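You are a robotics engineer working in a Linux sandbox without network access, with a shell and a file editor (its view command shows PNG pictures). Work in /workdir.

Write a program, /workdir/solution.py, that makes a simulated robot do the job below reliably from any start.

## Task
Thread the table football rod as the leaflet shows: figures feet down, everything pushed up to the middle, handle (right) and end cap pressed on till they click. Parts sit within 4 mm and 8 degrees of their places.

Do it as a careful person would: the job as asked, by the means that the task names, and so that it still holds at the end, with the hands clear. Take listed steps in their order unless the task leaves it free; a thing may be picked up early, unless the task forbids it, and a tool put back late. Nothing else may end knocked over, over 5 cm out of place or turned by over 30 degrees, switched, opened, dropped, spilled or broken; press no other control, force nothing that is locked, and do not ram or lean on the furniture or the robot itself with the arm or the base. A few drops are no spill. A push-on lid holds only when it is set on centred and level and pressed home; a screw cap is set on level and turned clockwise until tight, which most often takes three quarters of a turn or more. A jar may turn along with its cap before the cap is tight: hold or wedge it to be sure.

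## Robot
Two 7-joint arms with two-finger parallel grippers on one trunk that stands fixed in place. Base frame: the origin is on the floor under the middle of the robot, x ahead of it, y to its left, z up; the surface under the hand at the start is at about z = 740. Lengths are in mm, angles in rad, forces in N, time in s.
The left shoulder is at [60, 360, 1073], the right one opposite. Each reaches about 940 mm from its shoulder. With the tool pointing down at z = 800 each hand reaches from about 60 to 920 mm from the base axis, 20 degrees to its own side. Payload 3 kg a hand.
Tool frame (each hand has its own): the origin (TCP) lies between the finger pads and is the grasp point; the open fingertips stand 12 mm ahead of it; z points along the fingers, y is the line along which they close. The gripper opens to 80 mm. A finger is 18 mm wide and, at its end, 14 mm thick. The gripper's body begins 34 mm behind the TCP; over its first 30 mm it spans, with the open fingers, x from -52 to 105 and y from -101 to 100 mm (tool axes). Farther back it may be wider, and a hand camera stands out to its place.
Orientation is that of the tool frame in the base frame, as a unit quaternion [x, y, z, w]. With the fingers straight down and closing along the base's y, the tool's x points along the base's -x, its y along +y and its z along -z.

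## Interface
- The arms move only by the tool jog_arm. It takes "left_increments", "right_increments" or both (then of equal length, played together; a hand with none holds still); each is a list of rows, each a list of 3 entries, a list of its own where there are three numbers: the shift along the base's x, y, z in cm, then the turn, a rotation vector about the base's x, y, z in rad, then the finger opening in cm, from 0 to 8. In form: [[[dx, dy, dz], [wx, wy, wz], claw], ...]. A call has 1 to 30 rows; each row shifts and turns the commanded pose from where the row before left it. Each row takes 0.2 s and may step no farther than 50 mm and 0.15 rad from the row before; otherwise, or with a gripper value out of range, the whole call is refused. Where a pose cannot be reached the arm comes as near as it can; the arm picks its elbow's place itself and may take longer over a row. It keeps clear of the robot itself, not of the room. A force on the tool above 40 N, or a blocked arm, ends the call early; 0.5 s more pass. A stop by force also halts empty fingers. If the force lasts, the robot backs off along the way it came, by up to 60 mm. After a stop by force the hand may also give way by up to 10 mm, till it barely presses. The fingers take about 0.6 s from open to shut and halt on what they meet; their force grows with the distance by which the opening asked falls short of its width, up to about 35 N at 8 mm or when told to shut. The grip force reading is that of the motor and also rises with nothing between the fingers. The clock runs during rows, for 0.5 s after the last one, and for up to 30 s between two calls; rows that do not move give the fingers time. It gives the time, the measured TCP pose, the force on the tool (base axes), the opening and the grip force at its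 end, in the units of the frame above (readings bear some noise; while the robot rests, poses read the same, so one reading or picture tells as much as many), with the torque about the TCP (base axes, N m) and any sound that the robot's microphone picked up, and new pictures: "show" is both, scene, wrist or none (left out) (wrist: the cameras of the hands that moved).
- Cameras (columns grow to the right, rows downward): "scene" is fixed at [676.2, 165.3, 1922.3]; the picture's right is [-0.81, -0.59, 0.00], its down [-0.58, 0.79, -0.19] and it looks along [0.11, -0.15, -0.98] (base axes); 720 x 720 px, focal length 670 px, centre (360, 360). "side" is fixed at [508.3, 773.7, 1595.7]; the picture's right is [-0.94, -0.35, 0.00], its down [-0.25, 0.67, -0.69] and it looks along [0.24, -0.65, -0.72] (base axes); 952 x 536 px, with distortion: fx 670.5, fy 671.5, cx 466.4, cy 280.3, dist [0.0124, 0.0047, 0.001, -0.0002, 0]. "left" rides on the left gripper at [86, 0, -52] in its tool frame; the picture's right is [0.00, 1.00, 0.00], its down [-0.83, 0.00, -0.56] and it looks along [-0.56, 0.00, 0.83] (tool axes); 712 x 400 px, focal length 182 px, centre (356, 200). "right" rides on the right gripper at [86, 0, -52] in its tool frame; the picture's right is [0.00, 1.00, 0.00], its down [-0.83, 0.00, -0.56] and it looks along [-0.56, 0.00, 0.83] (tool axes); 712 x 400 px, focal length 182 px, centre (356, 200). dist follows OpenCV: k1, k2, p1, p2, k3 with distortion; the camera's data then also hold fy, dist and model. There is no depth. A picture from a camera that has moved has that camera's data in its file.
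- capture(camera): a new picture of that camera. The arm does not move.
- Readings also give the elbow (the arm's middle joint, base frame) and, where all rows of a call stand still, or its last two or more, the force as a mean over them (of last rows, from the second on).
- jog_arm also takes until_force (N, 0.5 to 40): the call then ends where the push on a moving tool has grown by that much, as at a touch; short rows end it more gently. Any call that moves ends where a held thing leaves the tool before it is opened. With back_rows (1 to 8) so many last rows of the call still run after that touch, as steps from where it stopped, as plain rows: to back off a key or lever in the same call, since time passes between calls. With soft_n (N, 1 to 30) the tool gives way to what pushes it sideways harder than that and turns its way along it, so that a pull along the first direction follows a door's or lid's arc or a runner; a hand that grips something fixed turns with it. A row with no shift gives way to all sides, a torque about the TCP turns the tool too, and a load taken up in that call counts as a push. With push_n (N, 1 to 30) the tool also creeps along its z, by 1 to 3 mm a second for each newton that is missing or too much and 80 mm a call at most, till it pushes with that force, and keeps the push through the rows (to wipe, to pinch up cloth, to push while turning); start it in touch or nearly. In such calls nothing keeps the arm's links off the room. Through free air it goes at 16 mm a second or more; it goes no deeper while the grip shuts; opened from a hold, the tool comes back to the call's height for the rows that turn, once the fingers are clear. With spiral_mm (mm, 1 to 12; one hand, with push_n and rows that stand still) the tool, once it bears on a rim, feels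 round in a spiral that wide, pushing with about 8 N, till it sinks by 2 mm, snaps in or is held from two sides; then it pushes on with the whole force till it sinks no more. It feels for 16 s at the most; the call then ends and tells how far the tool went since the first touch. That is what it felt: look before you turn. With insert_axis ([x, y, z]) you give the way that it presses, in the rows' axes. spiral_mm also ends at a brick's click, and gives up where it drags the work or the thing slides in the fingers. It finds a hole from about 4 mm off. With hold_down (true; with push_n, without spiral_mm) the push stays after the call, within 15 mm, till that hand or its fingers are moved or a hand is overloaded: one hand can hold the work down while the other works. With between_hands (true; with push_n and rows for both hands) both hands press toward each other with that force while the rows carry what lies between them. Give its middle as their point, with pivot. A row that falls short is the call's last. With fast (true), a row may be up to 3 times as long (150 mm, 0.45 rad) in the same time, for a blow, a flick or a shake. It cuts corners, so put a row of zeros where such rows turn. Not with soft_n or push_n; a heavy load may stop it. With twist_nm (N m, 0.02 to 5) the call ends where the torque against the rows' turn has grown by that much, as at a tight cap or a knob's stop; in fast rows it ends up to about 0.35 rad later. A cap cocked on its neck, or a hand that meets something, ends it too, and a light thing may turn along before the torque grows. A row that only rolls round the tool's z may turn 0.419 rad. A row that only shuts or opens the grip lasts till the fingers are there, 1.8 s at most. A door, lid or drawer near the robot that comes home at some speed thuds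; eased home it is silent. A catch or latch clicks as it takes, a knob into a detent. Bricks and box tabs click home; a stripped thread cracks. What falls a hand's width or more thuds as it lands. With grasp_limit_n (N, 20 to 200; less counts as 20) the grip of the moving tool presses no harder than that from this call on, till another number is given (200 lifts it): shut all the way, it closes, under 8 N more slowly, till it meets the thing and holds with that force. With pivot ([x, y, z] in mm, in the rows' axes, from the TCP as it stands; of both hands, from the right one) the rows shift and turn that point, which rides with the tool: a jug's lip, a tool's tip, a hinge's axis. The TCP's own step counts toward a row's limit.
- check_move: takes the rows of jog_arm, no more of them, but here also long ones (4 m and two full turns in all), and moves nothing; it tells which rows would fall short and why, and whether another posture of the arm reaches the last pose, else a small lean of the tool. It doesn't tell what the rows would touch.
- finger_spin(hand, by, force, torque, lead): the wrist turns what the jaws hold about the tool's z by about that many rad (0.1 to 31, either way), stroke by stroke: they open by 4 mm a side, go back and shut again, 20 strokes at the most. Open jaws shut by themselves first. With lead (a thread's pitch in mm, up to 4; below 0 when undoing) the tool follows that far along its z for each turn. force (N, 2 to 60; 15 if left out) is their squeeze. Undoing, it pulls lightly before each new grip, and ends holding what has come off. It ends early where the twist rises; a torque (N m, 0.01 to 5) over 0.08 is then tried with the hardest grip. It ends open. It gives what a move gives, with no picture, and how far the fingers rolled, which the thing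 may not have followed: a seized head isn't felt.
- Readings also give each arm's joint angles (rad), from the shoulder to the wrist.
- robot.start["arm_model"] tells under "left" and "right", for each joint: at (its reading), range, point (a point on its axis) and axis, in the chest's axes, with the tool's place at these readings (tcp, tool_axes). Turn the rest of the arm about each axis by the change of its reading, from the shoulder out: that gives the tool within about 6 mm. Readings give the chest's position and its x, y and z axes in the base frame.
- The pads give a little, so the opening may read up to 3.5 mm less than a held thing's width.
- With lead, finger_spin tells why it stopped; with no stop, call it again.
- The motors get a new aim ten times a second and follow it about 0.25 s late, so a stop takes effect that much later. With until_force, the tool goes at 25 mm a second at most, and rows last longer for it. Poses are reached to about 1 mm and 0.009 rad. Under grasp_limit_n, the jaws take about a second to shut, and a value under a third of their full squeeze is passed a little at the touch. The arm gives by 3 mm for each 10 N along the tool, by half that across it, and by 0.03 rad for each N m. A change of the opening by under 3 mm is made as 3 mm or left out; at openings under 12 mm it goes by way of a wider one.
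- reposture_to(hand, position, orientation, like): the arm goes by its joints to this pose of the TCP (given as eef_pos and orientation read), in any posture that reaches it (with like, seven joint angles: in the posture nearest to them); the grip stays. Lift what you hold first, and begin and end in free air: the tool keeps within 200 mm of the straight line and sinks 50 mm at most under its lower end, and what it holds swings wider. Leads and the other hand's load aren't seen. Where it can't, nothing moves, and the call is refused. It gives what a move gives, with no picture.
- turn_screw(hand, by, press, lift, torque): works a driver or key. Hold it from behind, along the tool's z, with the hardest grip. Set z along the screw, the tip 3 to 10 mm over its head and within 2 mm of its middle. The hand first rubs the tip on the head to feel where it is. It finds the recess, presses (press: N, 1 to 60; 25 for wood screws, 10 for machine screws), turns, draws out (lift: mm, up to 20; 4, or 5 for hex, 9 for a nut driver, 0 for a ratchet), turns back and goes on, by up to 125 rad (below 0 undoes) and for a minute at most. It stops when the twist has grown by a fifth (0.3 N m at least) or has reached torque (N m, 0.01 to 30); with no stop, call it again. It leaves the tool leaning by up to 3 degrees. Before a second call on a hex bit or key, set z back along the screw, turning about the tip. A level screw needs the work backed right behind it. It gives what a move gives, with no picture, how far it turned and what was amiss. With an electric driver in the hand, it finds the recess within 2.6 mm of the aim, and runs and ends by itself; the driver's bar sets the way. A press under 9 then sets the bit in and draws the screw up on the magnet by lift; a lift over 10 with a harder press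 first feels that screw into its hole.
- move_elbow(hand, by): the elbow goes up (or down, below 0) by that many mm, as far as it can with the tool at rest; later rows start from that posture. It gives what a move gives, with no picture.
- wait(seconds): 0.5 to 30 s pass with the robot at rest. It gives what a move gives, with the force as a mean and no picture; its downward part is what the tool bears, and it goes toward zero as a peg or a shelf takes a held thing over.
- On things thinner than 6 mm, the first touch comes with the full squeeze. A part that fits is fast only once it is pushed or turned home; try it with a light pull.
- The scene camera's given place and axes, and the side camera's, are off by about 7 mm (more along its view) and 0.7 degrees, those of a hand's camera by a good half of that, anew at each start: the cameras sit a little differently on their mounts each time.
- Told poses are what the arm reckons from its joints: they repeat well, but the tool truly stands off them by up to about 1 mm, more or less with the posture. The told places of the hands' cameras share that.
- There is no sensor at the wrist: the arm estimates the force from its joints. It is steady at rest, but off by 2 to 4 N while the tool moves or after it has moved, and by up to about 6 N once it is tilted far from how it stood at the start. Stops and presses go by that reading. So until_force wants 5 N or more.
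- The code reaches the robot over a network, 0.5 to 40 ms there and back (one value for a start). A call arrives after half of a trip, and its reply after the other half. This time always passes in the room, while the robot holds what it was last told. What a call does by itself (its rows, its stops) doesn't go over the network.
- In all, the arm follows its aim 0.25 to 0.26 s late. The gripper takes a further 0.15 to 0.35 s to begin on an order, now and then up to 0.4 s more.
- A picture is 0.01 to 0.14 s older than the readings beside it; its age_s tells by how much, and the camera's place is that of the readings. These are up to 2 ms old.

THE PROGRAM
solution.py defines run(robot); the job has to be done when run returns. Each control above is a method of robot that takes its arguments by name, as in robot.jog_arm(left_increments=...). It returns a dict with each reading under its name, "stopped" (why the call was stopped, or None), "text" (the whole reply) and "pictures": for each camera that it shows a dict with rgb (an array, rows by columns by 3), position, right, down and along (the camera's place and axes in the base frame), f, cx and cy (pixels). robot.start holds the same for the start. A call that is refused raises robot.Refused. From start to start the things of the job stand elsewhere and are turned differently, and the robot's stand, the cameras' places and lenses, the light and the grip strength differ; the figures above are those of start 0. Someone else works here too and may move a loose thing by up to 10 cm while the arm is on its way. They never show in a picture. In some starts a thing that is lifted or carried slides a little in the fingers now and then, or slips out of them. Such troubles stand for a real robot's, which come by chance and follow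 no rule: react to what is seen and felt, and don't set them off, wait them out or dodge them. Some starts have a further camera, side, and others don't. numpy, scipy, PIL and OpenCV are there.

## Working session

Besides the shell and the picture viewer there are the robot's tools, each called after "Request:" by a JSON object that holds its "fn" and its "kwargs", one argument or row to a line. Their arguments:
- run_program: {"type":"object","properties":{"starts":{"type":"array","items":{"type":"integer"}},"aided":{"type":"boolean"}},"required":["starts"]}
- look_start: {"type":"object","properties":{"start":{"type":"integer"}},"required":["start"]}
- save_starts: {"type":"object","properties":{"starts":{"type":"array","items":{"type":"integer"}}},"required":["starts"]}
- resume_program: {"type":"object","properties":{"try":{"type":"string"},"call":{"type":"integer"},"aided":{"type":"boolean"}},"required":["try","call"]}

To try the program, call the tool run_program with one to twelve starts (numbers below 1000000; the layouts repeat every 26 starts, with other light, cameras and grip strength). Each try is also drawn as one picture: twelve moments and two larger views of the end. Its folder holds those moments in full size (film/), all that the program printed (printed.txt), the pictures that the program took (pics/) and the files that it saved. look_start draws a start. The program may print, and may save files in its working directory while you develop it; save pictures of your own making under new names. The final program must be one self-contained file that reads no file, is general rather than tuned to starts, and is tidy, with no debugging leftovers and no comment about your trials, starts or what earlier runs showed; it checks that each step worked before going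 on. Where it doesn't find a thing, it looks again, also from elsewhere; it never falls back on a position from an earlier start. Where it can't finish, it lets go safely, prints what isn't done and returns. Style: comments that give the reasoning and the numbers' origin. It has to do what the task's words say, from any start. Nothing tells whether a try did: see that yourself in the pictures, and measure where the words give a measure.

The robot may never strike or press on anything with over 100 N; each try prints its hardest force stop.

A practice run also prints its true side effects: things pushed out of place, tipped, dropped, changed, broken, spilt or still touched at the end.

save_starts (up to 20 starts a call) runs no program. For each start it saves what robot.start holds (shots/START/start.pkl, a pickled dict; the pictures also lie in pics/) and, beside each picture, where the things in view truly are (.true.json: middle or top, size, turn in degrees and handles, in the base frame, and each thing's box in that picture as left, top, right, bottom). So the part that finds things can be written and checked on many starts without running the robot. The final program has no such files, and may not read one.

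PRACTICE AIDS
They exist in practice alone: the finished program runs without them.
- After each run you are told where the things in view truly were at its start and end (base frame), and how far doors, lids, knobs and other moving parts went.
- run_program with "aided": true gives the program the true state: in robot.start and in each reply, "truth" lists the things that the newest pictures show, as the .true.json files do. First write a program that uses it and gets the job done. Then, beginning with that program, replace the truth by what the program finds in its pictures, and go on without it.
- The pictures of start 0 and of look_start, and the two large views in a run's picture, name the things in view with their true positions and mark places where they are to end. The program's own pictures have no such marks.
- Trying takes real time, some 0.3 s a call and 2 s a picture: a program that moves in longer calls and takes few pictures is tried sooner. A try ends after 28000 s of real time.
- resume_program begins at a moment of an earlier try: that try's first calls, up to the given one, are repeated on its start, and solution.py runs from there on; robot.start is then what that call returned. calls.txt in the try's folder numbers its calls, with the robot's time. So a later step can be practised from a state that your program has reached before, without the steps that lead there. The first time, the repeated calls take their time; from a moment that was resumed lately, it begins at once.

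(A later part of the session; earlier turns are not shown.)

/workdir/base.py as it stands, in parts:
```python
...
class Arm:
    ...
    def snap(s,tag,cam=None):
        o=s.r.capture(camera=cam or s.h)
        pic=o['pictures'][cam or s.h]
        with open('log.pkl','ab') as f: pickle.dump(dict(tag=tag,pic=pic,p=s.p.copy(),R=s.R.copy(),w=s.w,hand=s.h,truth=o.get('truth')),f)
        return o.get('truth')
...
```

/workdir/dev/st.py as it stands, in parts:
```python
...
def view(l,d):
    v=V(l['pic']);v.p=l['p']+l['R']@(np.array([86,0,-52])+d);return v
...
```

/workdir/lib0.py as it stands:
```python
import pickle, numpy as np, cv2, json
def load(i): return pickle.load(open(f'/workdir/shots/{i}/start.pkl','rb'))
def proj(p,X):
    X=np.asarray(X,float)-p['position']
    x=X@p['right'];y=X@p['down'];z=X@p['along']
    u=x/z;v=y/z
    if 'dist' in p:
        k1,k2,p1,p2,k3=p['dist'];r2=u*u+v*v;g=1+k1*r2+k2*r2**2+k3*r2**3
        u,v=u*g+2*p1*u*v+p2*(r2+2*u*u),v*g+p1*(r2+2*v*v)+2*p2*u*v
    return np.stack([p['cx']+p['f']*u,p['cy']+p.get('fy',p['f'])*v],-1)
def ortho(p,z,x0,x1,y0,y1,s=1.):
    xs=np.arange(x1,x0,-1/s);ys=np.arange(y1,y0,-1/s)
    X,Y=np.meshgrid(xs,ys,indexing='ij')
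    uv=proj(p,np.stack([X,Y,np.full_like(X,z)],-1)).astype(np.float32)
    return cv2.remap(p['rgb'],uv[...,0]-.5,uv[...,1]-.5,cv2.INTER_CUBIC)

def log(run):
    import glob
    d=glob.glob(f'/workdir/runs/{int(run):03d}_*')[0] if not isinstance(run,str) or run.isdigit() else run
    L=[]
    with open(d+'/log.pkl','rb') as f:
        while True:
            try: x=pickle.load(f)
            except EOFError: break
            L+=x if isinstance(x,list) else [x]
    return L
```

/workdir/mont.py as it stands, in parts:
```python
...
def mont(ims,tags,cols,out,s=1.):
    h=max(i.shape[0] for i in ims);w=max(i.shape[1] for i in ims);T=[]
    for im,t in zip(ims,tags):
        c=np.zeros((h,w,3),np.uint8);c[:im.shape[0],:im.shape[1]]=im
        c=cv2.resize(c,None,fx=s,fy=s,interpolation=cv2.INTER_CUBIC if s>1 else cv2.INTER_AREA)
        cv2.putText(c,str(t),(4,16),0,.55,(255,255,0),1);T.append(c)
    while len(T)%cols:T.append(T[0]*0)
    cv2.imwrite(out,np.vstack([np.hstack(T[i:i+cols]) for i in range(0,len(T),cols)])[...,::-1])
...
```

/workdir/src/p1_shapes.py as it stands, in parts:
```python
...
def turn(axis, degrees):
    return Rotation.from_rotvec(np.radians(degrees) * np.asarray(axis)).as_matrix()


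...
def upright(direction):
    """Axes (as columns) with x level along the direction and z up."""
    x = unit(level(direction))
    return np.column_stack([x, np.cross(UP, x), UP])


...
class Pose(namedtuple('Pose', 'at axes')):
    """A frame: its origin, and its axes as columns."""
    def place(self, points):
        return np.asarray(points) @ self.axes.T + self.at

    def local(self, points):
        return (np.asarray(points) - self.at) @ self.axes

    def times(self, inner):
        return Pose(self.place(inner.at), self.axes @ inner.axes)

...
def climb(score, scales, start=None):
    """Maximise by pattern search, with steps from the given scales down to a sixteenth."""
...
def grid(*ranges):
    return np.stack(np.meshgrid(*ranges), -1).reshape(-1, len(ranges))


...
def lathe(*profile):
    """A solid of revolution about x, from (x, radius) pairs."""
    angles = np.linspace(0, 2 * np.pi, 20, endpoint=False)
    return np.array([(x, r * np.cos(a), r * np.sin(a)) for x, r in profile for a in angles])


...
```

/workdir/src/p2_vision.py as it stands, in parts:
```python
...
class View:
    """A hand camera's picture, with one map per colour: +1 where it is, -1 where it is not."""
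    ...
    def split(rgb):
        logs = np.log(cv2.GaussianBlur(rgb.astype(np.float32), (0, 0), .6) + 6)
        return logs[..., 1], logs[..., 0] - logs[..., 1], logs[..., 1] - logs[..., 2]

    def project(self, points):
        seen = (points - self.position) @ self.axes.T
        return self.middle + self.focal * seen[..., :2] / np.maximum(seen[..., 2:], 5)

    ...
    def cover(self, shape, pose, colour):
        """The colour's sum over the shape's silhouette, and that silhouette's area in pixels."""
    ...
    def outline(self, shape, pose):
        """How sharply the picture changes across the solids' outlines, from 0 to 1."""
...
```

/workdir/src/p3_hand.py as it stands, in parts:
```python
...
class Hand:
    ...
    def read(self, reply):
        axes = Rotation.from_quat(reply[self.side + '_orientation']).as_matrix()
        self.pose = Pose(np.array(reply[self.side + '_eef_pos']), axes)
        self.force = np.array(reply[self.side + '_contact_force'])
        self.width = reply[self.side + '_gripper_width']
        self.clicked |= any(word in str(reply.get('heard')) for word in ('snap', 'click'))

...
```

```bash
cd /workdir && for r in 016_start106 019_start202 019_start205 019_start206 019_start210 019_start212; do echo == $r; [ -f runs/$r/notes.txt ] && grep -E -B4 "left the tool|thud" runs/$r/notes.txt | grep -v "pic " | cut -c1-170; grep -h "held figure" runs/$r/notes.txt | cut -c1-80; done; grep -h "left the tool" runs/016_start106/printed.txt | cut -c1-300
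```

```text
== 016_start106
== 019_start202
[128 184] r seen washer 0.10 [1.7 0. ] 0.82
[131 187] r locate spring [ 4.3 -0.9  0. ] 0.86 0.48
[135 194]   !! pick stopped in row 4 (right hand): the held thing left the tool; the commanded pose is now the measured one None
[135 194]   SKIP spring Slipped('stopped in row 4 (right hand): the held thing left the tool; the commanded pose is now the 
[52 81] r held figure [0.8 0.5 0. ] 0.52
[97 143] r held figure [0.1 0.8 0.2] 0.51
[299 421] l held figure [0.7 0.9 1.1] 0.52
[332 468] l held figure [0.2 1.  1.2] 0.52
== 019_start205
[60 92] r seen figure 141.53 [-0.5  2.5] 0.58
[63 96] r locate tube [1.4 0.1 0. ] 0.91 0.56
[68 104]   !! pick stopped in row 2 (right hand): the held thing left the tool; the commanded pose is now the measured one None
[68 104]   SKIP tube Slipped('stopped in row 2 (right hand): the held thing left the tool; the commanded pose is now the 
--
[308 422] l survey_board rod [822.   81.3 854.5] 0.47 board [646.7 359.6] 3.59
[331 459] l feel_rod rod [820.3  80.2 854.2] -0.04 board [646.7 359.6] 3.59
[334 463] l locate figure [ 0.1 -2.   0. ] 0.91 0.49
[341 474]   !! travel stopped in row 4 (left hand): the held thing left the tool; the commanded pose is now the measured one thud
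[341 474]   SKIP figure Slipped('stopped in row 4 (left hand): the held thing left the tool; the commanded pose is now the m
--
[396 551] l locate washer [ 0.9 -1.8  0. ] 0.55 0.57
[406 564] l held washer [-0.4  1.4  3.9] 0.57
[408 567] l thread washer 0 0 20.30
[410 571]   !! push_home stopped in row 14 (left hand): the held thing left the tool; the commanded pose is now the measured one None
[410 571]   SKIP washer Slipped('stopped in row 14 (left hand): the held thing left the tool; the commanded pose is now the 
[52 80] r held figure [ 0.4  1.  -1.1] 0.55
[88 130] r held figure [-0.2  1.2 -2.2] 0.39
[385 536] l held figure [ 0.1  0.6 -0.2] 0.54
== 019_start206
[473 645] l seen bearing -0.15 [0.4 0. ] 0.78
[476 648] l locate cap [ 0.7 -2.5  0. ] 0.86 0.71
[481 656]   !! pick stopped in row 2 (left hand): the held thing left the tool; the commanded pose is now the measured one None
[481 656]   SKIP cap Slipped('stopped in row 2 (left hand): the held thing left the tool; the commanded pose is now the m
[52 78] r held figure [1.4 1.1 0. ] 0.55
[97 140] r held figure [0.1 0.9 0. ] 0.54
[308 429] l held figure [-1.3  9.2  0.8] 0.54
[352 490] l held figure [0.1 0.4 0.1] 0.52
== 019_start210
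[429 603] l seen washer 0.59 [0.2 0. ] 0.88
[432 608] l locate bumper [ 3.3 -1.2  0. ] 0.93 0.65
[441 620]   !! travel stopped in row 5 (left hand): the held thing left the tool; the commanded pose is now the measured one thud
[441 620]   SKIP bumper Slipped('stopped in row 5 (left hand): the held thing left the tool; the commanded pose is now the m
[52 81] r held figure [-0.1  1.  -1. ] 0.51
[97 144] r held figure [-0.1 -0.6  0.5] 0.36
[308 437] l held figure [-0.1 -0.1  0.5] 0.52
[352 499] l held figure [-0.3  0.4  0.5] 0.52
== 019_start212
[196 270] r seen bumper -0.32 [-0.6  0. ] 0.89
[199 274] r locate bearing [1.6 1.1 0. ] 0.76 0.61
[207 286]   !! travel stopped in row 9 (right hand): the held thing left the tool; the commanded pose is now the measured one thud
[207 286]   SKIP bearing Slipped('stopped in row 9 (right hand): the held thing left the tool; the commanded pose is now the 
[210 288]   !! grip None thud, thud
--
[370 515] l seen washer 0.44 [0.8 0. ] 0.93
[373 518] l locate spring [-0.7  0.7  0. ] 0.82 0.57
[377 526]   !! pick stopped in row 4 (left hand): the held thing left the tool; the commanded pose is now the measured one None
[377 526]   SKIP spring Slipped('stopped in row 4 (left hand): the held thing left the tool; the commanded pose is now the m
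[52 78] r held figure [ 0.1  0.9 -0.2] 0.53
[97 140] r held figure [ 0.1  1.4 -0.1] 0.54
[295 412] l held figure [0. 1. 0.] 0.50
[339 475] l held figure [ 1.9 12.8 -1.5] 0.54
 t=39.1 c=[683.  -12.  935.1] p=[683.  -12.  935.1] f=[ 0.9 -2.3 -0.8] tq=[16. 19. -8.] w=0.0 gf=16.0 ['stopped in row 3 (right hand): the held thing left the tool; the commanded ']
 t=314.5 c=[760.2 510.2 933.8] p=[760.2 510.2 933.8] f=[-0.1 -0.2  0.4] tq=[  0. -14.  -6.] w=0.0 gf=17.9 ['stopped in row 9 (left hand): the held thing left the tool; the commanded p']grep: runs/016_start106/notes.txt: No such file or directory
```

```bash
cd /workdir && cat > e11.py <<'E'
def run(robot):
    a=Arm(robot,'right')
    print(a.p)
    for i in range(6):
        t=a.snap(f's{i}','scene')
        print([(x['centre'],x['yaw'],x['tilt']) for x in t if 'bearing' in x['name']][:1])
        if i<5: robot.jog_arm(right_increments=[[[0,0,0],[0,0,0],0]]) if i>1 else __import__('time').sleep(.25)
E
cat base.py e11.py > solution.py
```

```text
(no output)
```

Request:
{"fn": "resume_program", "kwargs": {
  "try": "019_start212",
  "call": 207,
  "aided": true
}}

```text
start 212: the program ran to its end; ended at 289 s after 9 calls; force stops 0; side effects: rod right bearing on the floor; picture: runs/022_start212/film.png
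truly, at the start (base frame, mm): football figure middle [705.0, -12.0, 800.0], turned -89.0 degrees; spacer tube middle [629.0, -58.0, 759.0], turned -89.0 degrees; football figure middle [706.0, -72.0, 800.0], turned -89.0 degrees; nylon washer middle [706.0, -127.0, 763.0], turned -89.0 degrees; buffer spring middle [631.0, -173.0, 758.0], turned -89.0 degrees; nylon washer middle [707.0, -174.0, 763.0], turned -89.0 degrees; rubber bumper middle [632.0, -241.0, 762.0], turned -89.0 degrees; rod bearing middle [633.0, -303.0, 765.0], turned -89.0 degrees; football figure middle [723.0, 205.0, 800.0], turned -96.0 degrees; spacer tube middle [652.0, 258.0, 759.0], turned -96.0 degrees; football figure middle [729.0, 265.0, 800.0], turned -96.0 degrees; nylon washer middle [735.0, 319.0, 763.0], turned -96.0 degrees; buffer spring middle [665.0, 372.0, 758.0], turned -96.0 degrees; nylon washer middle [740.0, 366.0, 763.0], turned -96.0 degrees; rubber bumper middle [672.0, 440.0, 762.0], turned -96.0 degrees; rod bearing middle [679.0, 502.0, 765.0], turned -96.0 degrees
truly, at the end (base frame, mm): football figure middle [820.0, 10.0, 834.0], turned -90.0 degrees; spacer tube middle [820.0, -59.0, 854.0], turned -90.0 degrees; football figure middle [820.0, -129.0, 834.0], turned -90.0 degrees; nylon washer middle [820.0, -144.0, 854.0], turned -90.0 degrees; buffer spring middle [820.0, -166.0, 854.0], turned -90.0 degrees; nylon washer middle [820.0, -189.0, 854.0], turned -90.0 degrees; rubber bumper middle [820.0, -202.0, 854.0], turned -90.0 degrees; rod bearing middle [563.0, -526.0, 18.0], turned 120.0 degrees; football figure middle [723.0, 205.0, 800.0], turned -96.0 degrees; spacer tube middle [652.0, 258.0, 759.0], turned -96.0 degrees; football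 figure middle [729.0, 265.0, 800.0], turned -96.0 degrees; nylon washer middle [735.0, 319.0, 763.0], turned -96.0 degrees; buffer spring middle [665.0, 372.0, 758.0], turned -96.0 degrees; nylon washer middle [740.0, 366.0, 763.0], turned -96.0 degrees; rubber bumper middle [672.0, 440.0, 762.0], turned -96.0 degrees; rod bearing middle [679.0, 502.0, 765.0], turned -96.0 degrees
[ 818.9 -359.8  854.8]
[([736.0, -426.0, 758.0], 146.0, 89)]
[([698.0, -478.0, 758.0], 145.0, 67)]
[([665.0, -526.0, 758.0], 145.0, 118)]
[([577.0, -685.0, 115.0], 68.0, 116)]
[([553.0, -535.0, 20.0], 121.0, 98)]
[([563.0, -526.0, 18.0], 120.0, 137)]
```

```bash
cd /workdir && cat > dev/o1.py <<'E'
import sys; sys.path.insert(0,'/workdir')
from lib0 import *; from mont import mont
ims=[];im2=[]
for i in range(26):
    s=load(i); p=s['pictures']['scene']
    for k in ('position','right','down','along'): p[k]=np.array(p[k])
    a=ortho(p,745,500,1100,-700,-200,.5)
    a=(255*(a/255.)**.7).astype(np.uint8)
    cv2.circle(a,(int((-200+320)*.5),int((1100-820)*.5)),3,(0,255,255),1)
    ims.append(a)
    a=ortho(p,745,500,1100,380,880,.5); a=(255*(a/255.)**.7).astype(np.uint8)
    cv2.circle(a,(int((880-480)*.5),int((1100-820)*.5)),3,(0,255,255),1)
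    im2.append(a)
mont(ims,range(26),7,'/workdir/v/a.png'); mont(im2,range(26),7,'/workdir/v/b.png',.7)
E
python3 dev/o1.py
```

```text
(no output)
```

View /workdir/v/a.png

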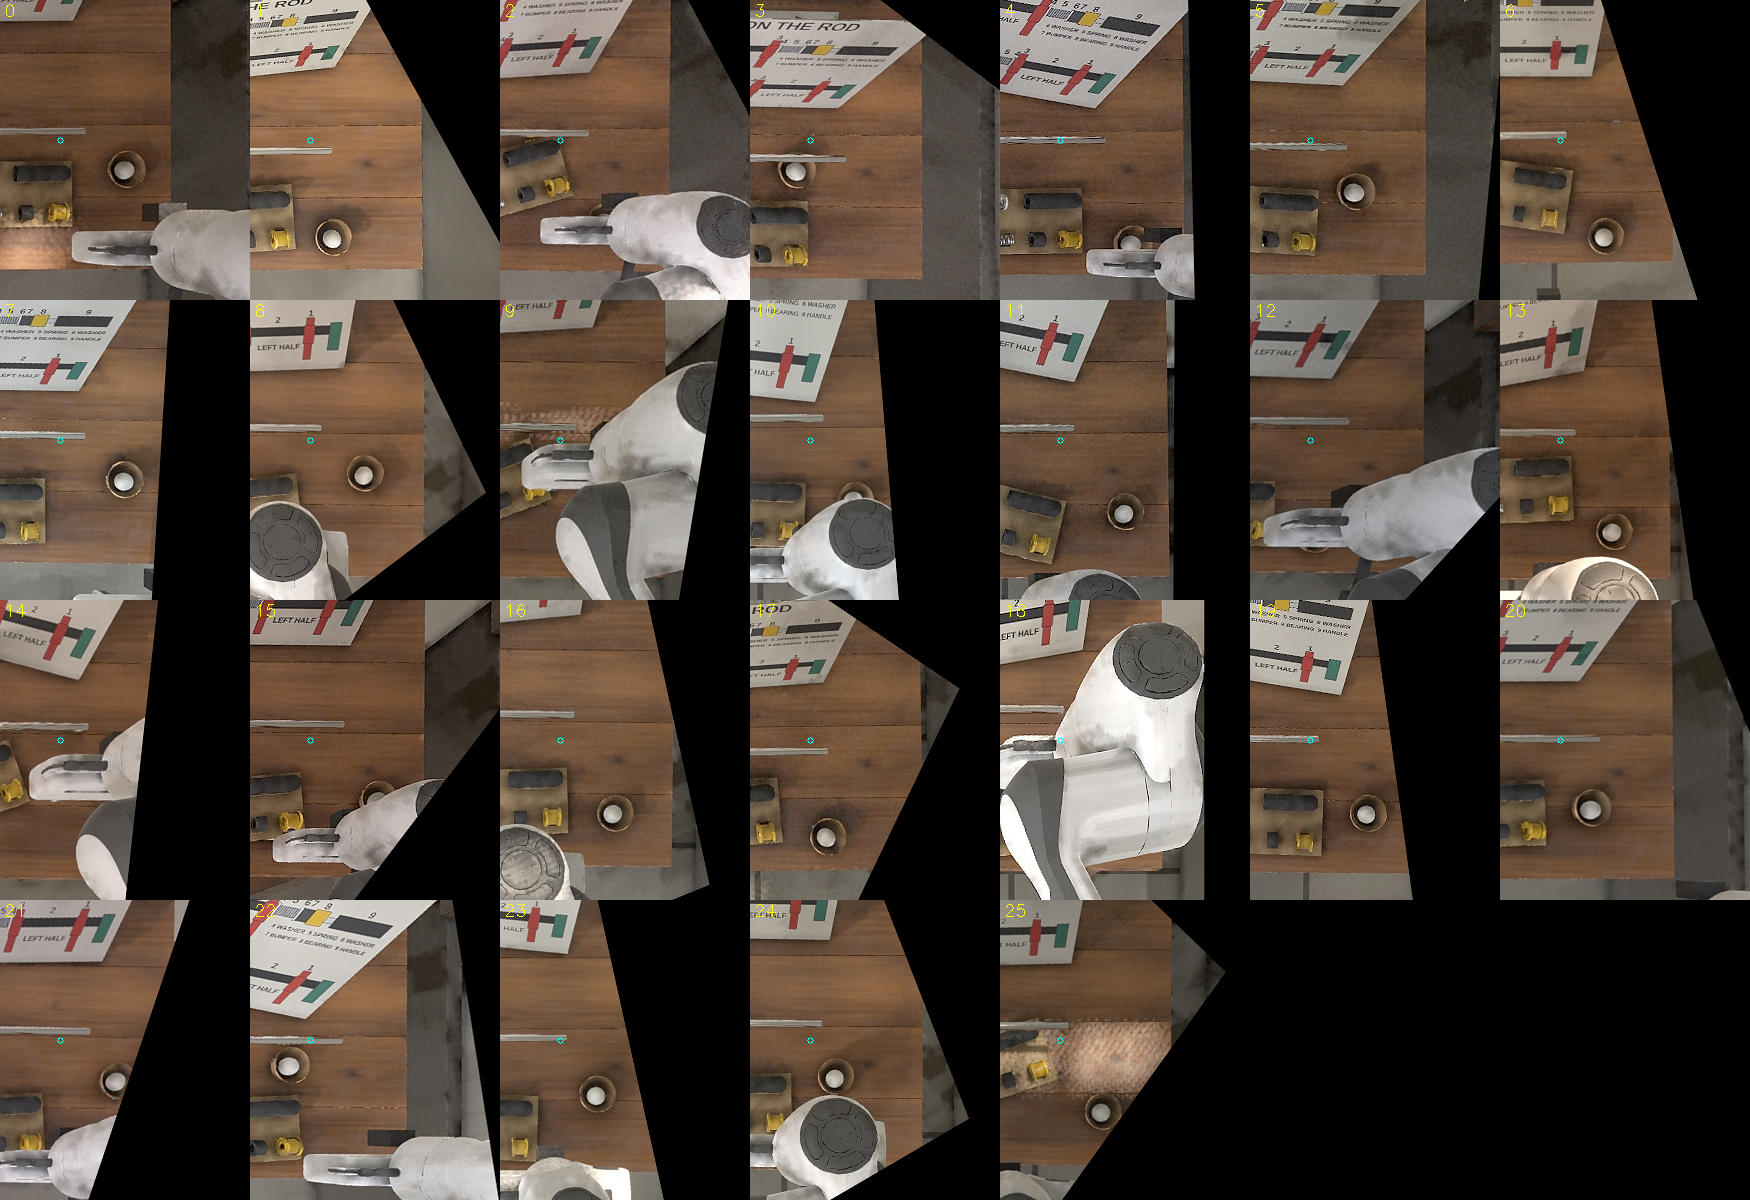

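View /workdir/v/b.png

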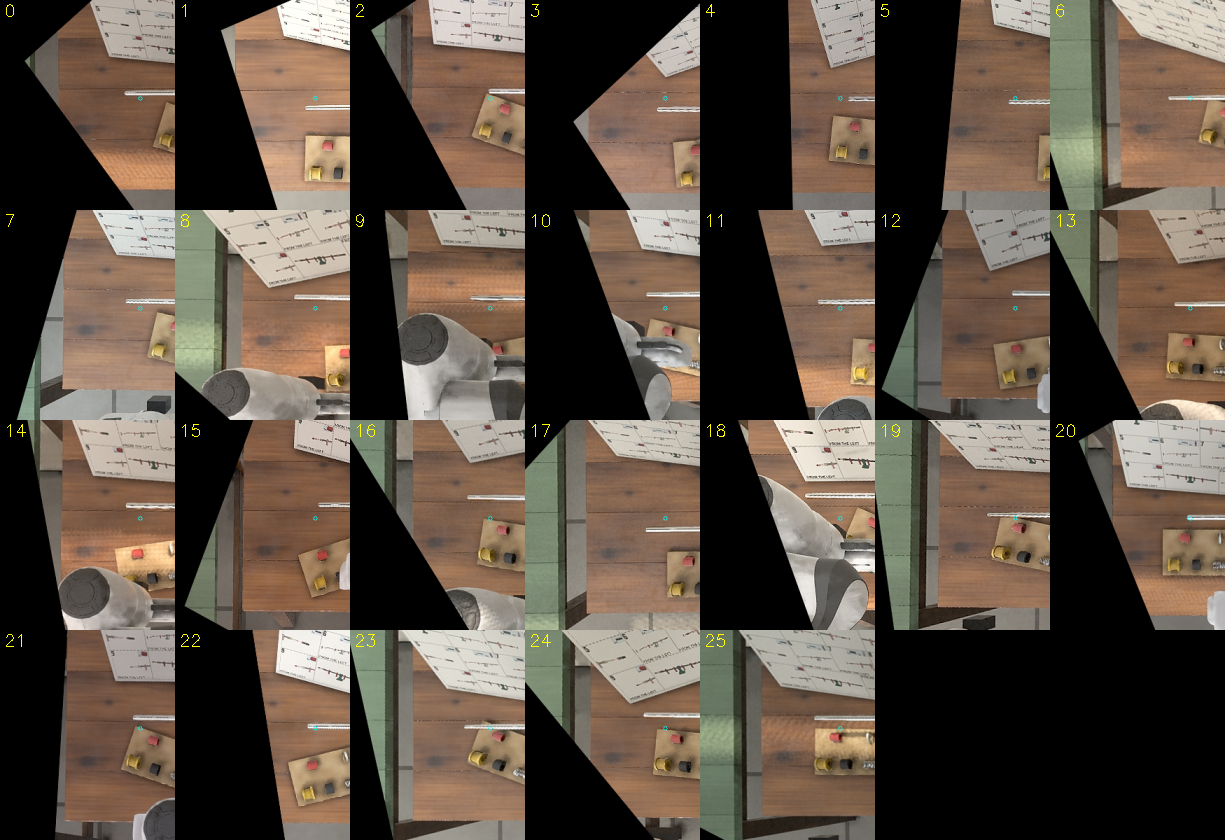

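```bash
cd /workdir && cat > dev/o2.py <<'E'
import sys; sys.path.insert(0,'/workdir')
from lib0 import *; from mont import mont
np.set_printoptions(precision=1,suppress=True)
s=load(0); p=s['pictures']['scene']
def ray(p,u,v): return np.array(p['right'])*(u-p['cx'])/p['f']+np.array(p['down'])*(v-p['cy'])/p['f']+np.array(p['along'])
def at(p,uv,z): r=ray(p,*uv); return p['position']+r*(z-p['position'][2])/r[2]
b1,b2=at(p,(213,320),741),at(p,(357,145),741); print(b1,b2,np.linalg.norm(b1-b2))
for z in (850,880,900,920,950): 
    t1,t2=at(p,(100,210),z),at(p,(278,10),z); print(z,t1,t2,np.linalg.norm(t1-t2))
print(at(p,(265,403),741),at(p,(92,588),741))
L=log('runs/019_start206')
idx=[i for i,x in enumerate(L) if x['tag'] in('survey_room','survey_board')]
print(idx)
L2=log('runs/019_start203')
ims=[L[0]['pic']['rgb'],L[2]['pic']['rgb'],L[25]['pic']['rgb'],L2[27]['pic']['rgb'],L2[26]['pic']['rgb'],L2[60]['pic']['rgb']]
mont(ims,range(6),2,'/workdir/v/a.png')
E
python3 dev/o2.py; cat dev/t1.py
```

```text
[1067.7   83.3  741. ] [1061.4 -348.7  741. ] 432.01458731141014
850 [1306.9   54.3  850. ] [1297.9 -429.6  850. ] 483.9095362683336
880 [1289.3   57.4  880. ] [1280.5 -412.9  880. ] 470.37108053015396
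900 [1277.5   59.4  900. ] [1268.9 -401.8  900. ] 461.3454433713675
920 [1265.7   61.5  920. ] [1257.3 -390.7  920. ] 452.31980621258117
950 [1248.1   64.6  950. ] [1239.9 -374.1  950. ] 438.7813504744015
[898.7 147.  741. ] [941.1 567.5 741. ]
[0, 1, 2, 30, 31, 32, 33, 60, 62, 63]
import sys,time;sys.path.insert(0,'/workdir')
from lib0 import *
np.set_printoptions(precision=1,suppress=True,linewidth=220)
for f in('p1_shapes','p2_vision'): exec(open(f'/workdir/src/{f}.py').read())
def views(run,h):
    L=[l for l in log(run) if l['hand']==h and l['tag'] not in('end','moved') and l['pic']['rgb'].shape[0]==400]
    l=L[0];d=camera_mount(l['pic'],Pose(l['p'],l['R']),l['w']);C=[]
    for l in L:
        C.append(camera_cast(l['pic']));l['v']=View(l['pic'],l['p']+l['R']@d,np.median(C,0));l['tool']=Pose(l['p'],l['R'])
    return L,d
def trueboard(t,k):
    P=np.array([x['centre'] for x in t[8*k:8*k+8]])
    ax=unit(level((P[5]-P[0])+(P[7]-P[1])));n=np.array([-ax[1],ax[0],0])*(1 if k==0 else -1)
    return Pose(level(P[0])+146.5*ax-38*n+748*UP,upright(ax))
def yaw(a,b): return np.degrees(turn_between(a.axes,b.axes)[2])
RUNS=['/workdir/runs/016_start%d'%s for s in range(100,108)]
if __name__=='__main__':
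  for run in RUNS:
    for k,h in enumerate(('right','left')):
        L,d=views(run,h);out=f'{run[-3:]} {h:5} {d}'
        rod=Pose(np.array([820,80,854.5]),upright(Y*(2*k-1)))
        for l in L:
            if l['tag'] in('over','over2'):
                s=find_stand(l['v']);out+=' S'+('None' if s is None else str(np.r_[s.at[:2]-[820,80],yaw(Pose(0,upright(Y)),s)]))
            if l['tag'] in('over','over2','board'):
                b=find_board(l['v'],rod);t=trueboard(l['truth'],k);c,a=l['v'].cover(BOARD,b,'board');out+=f' B{np.r_[t.local(b.at)[:2],yaw(t,b)]}{c/a:.1f}'
        print(out)
```

View /workdir/v/a.png

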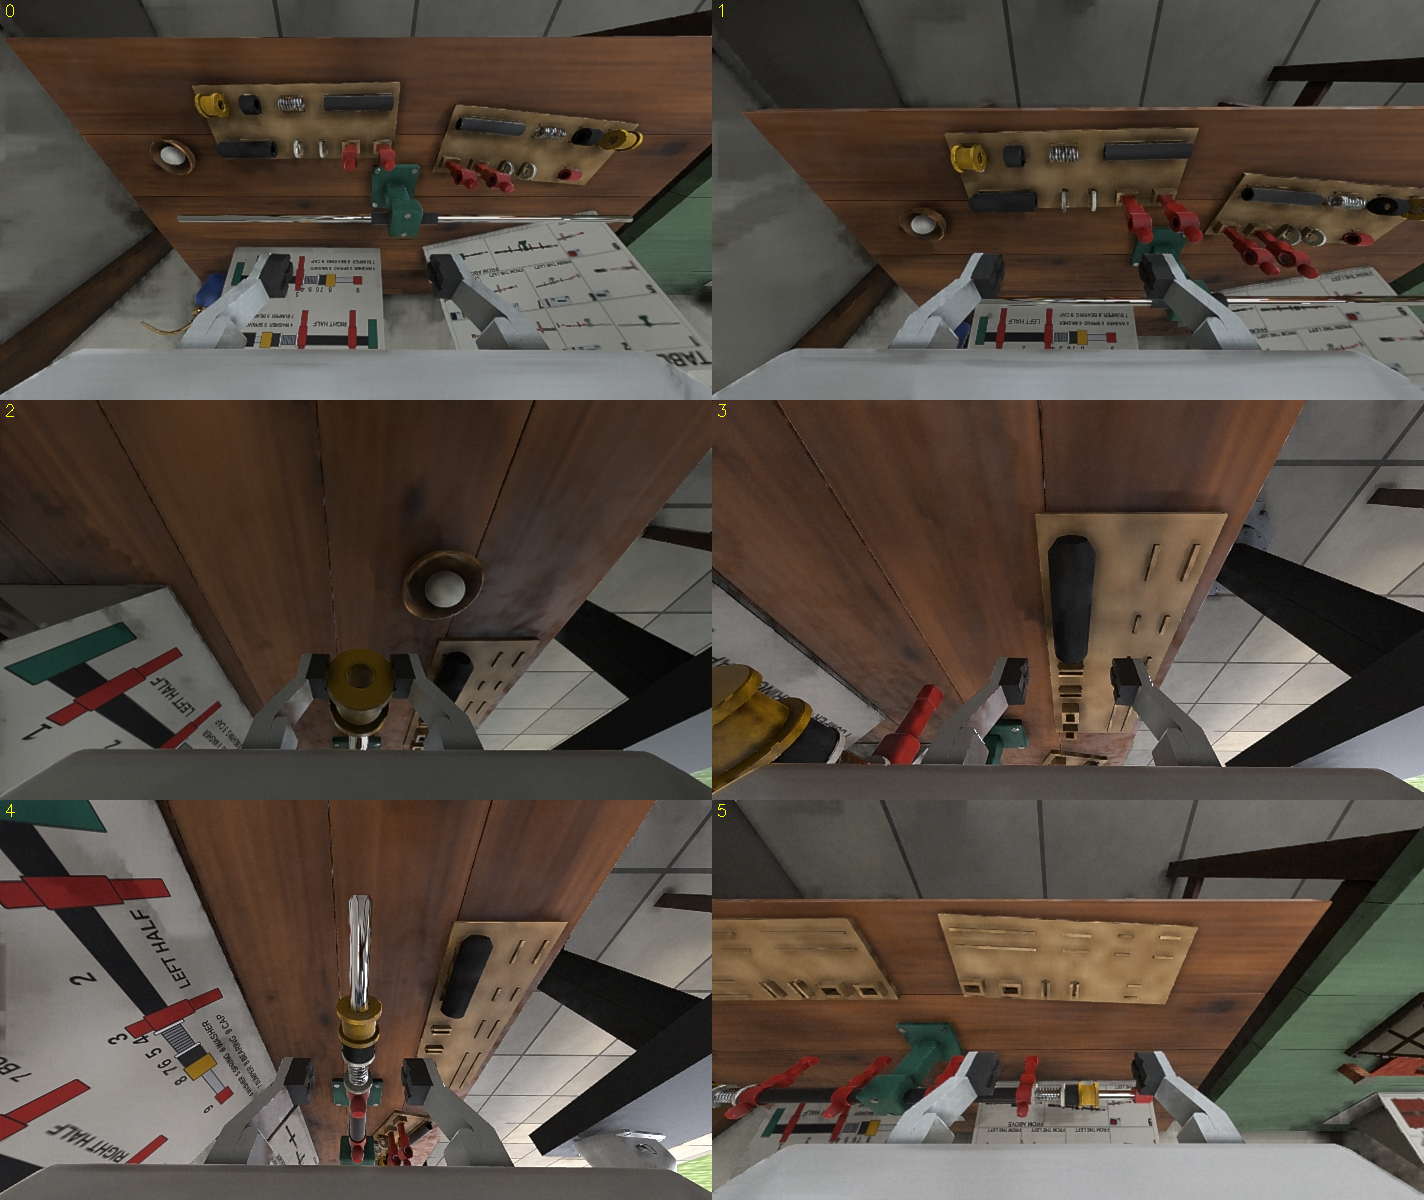

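```bash
cd /workdir && cat > dev/o3.py <<'E'
import sys; sys.path.insert(0,'/workdir/dev'); sys.path.insert(0,'/workdir')
from t1 import *; from mont import mont
L=log('runs/019_start203')
def V(l): return View(l['pic'],l['pos'],l['cast'])
b=Pose(np.array([647.9,357.1,748]),upright(turn(UP,-2.75)@Y))
ims=[]
for l,z in [(x,z) for x,z in ((L[61],2),(L[58],2),(L[46],2),(L[43],2))]:
    v=V(l); print(l['tag'],l['pos'])
    s=3;xs=np.arange(-190,190,1/s);ys=np.arange(-75,75,1/s)
    P=np.stack([*np.meshgrid(xs,ys),np.full((len(ys),len(xs)),z)],-1)
    uv=v.project(b.place(P)).astype(np.float32)
    im=cv2.remap(l['pic']['rgb'],uv[...,0]-.5,uv[...,1]-.5,cv2.INTER_CUBIC)
    im=np.clip(im*1.4,0,255).astype(np.uint8)
    for x in range(-180,181,20):
        for y in range(-60,61,20): cv2.circle(im,(int((x+190)*s),int((y+75)*s)),1,(0,255,255) if x and y else (255,0,0),-1)
    ims.append(im)
mont(ims[:3],range(4),1,'/workdir/v/a.png')
E
python3 dev/o3.py
```

```text
survey_board [ 533.5  360.7 1006.8]
check_load [820.8 606.3 916.5]
check_load [822.  603.3 918.8]
check_load [822.3 589.6 912.6]
```

View /workdir/v/a.png

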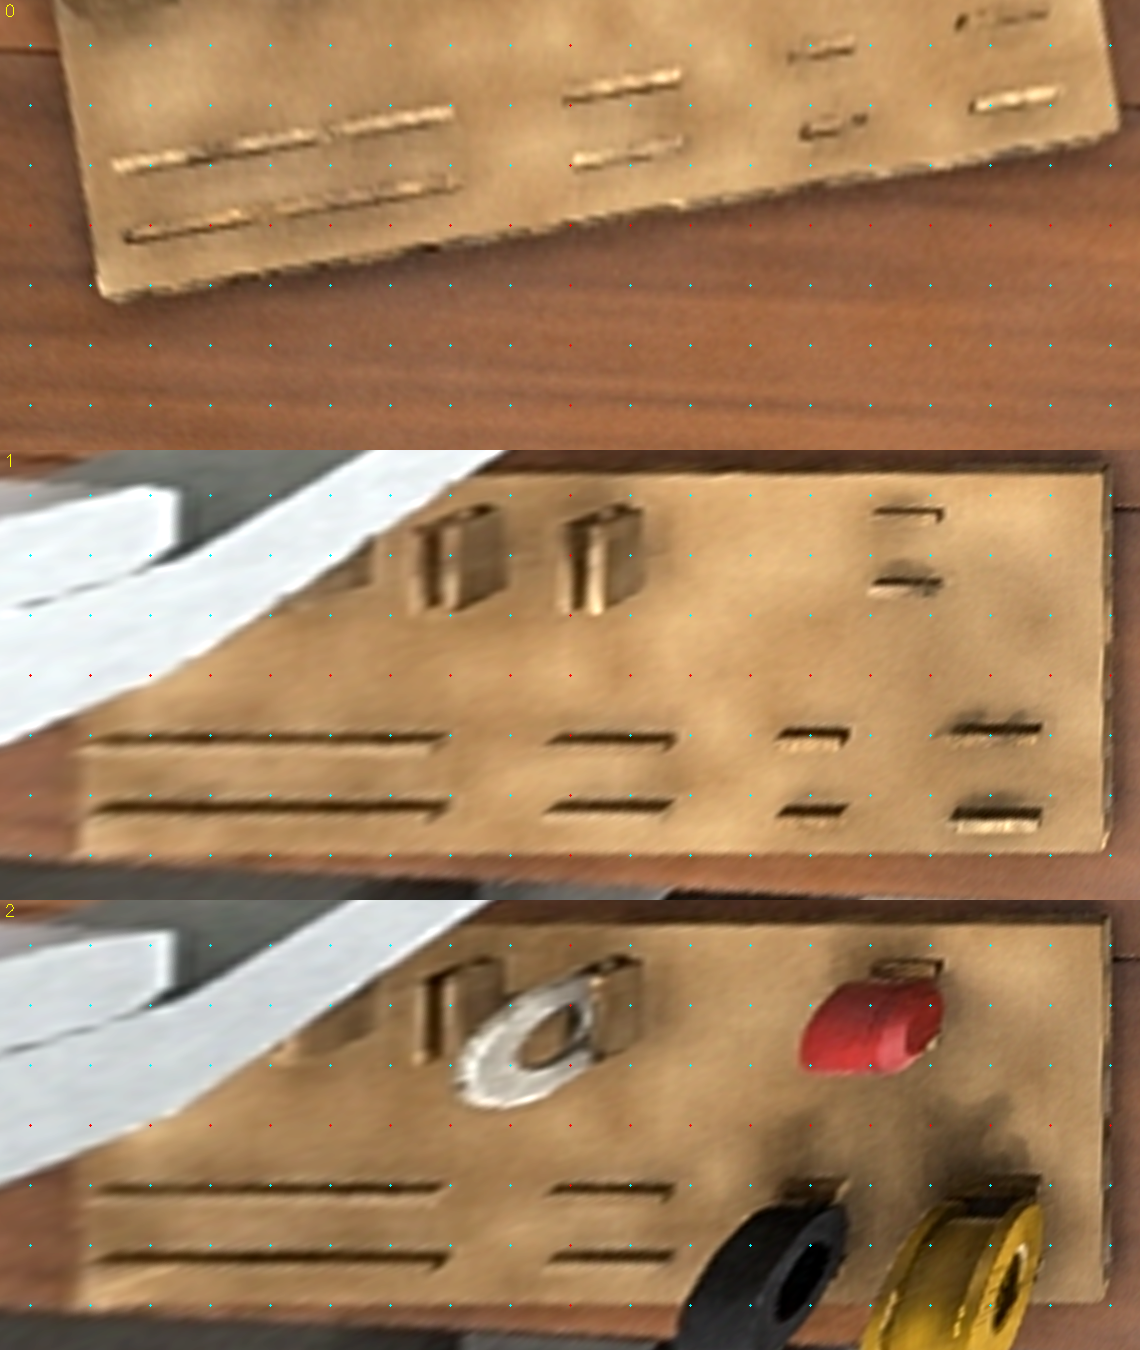

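```bash
cd /workdir && cat > dev/t3.py <<'E'
import sys,glob,re; sys.path.insert(0,'/workdir/dev'); sys.path.insert(0,'/workdir')
from t1 import *; from mont import mont
def fit_held2(view, kind, tool, guess):
    area = view.cover(kind.shape, guess, kind.colour)[1]
    face = np.sign(guess.local(view.position)[0]) * kind.length / 2
    edges = kind.shape + [lathe((face, BORE / 2)), lathe((face, kind.width / 2))]
    def moved(change):
        swing = turn(tool.axes[:, 1], change[2])
        shift = tool.axes @ [change[0], 0, change[1]]
        return Pose(tool.at + swing @ (guess.at - tool.at) + shift, swing @ guess.axes)
    def colour(change):
        return view.cover(kind.shape, moved(change), kind.colour)[0] / area
    def score(change):
        return colour(change) + view.outline(edges, moved(change)) - .01 * np.linalg.norm(change / [2, 8, 4])
    starts = sorted(grid((-8., 0, 8), np.arange(-4, 37., 4), np.arange(-30, 31., 10)), key=colour)[-3:]
    change, _ = max((climb(score, (2, 2, 4), start) for start in [np.zeros(3), *starts]), key=lambda r: r[1])
    return moved(change), change, view.outline(edges, moved(change)), view.cover(kind.shape, moved(change), kind.colour)
def draw(v,rgb,shape,pose,s=3,box=(276,130,436,360)):
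    im=cv2.resize(rgb[box[1]:box[3],box[0]:box[2]],None,fx=s,fy=s,interpolation=cv2.INTER_CUBIC)
    for so in shape:
        h=cv2.convexHull(((v.project(pose.place(so))-box[:2])*s).astype(np.int32)); cv2.polylines(im,[h],True,(0,255,255),1)
    return im
if __name__=='__main__':
  ims=[];tags=[];R=[]
  for run in sorted(glob.glob('/workdir/runs/019*')):
    L=log(run);N=open(run+'/notes.txt').read().split('\n')
    for i,l in enumerate(N):
        if 'held figure' in l:
            k=int(re.search(r'pic (\d+)',N[i-1]).group(1));x=L[k];v=View(x['pic'],x['pos'],x['cast']);tool=Pose(x['p'],x['R'])
            t0=time.time();p,c,o,cv=fit_held2(v,FIGURE,tool,tool.times(Pose(np.array([0,0,4.]),FLIP:=np.diag([1.,-1,-1]))))
            R.append(np.r_[c,o*10,cv[0]/cv[1]*10])
            if abs(c[1])>3 or abs(c[2])>3 or len(ims)==0: print(run[-3:],k,x['w'],R[-1],round(time.time()-t0,1));ims.append(draw(v,x['pic']['rgb'],FIGURE.shape,p,2));tags.append(run[-3:])
  R=np.array(R);R=R[abs(R[:,1])<3];print(R.mean(0),R.std(0),R.min(0),R.max(0))
  mont(ims,tags,5,'/workdir/v/a.png')
E
python3 dev/t3.py
```

```text
202 4 25.5 [0.2 1.2 0.8 5.1 7.4] 0.3
203 4 25.2 [ 0.6  3.1 -0.8  5.5  7.5] 0.2
203 10 25.2 [ 0.   4.8 -0.2  5.6  8.1] 0.2
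205 11 16.3 [-0.8 21.   0.   5.6  8.3] 0.2
206 35 25.1 [-2.5 10.   5.2  5.5  8.7] 0.3
210 10 16.3 [  0.1  28.8 -14.5   5.1   8.5] 0.3
212 4 25.2 [-1.2  3.5  1.5  5.1  7.7] 0.2
212 41 24.7 [ 2.1 12.9 -0.8  5.4  9.6] 0.3
213 4 25.3 [-2.4  4.2  1.2  5.3  7.2] 0.3
[-0.2  1.1  0.6  5.3  8. ] [0.6 0.8 0.7 0.2 0.8] [-1.8 -0.4 -1.2  4.8  6.6] [0.9 2.5 2.  5.6 8.9]
```

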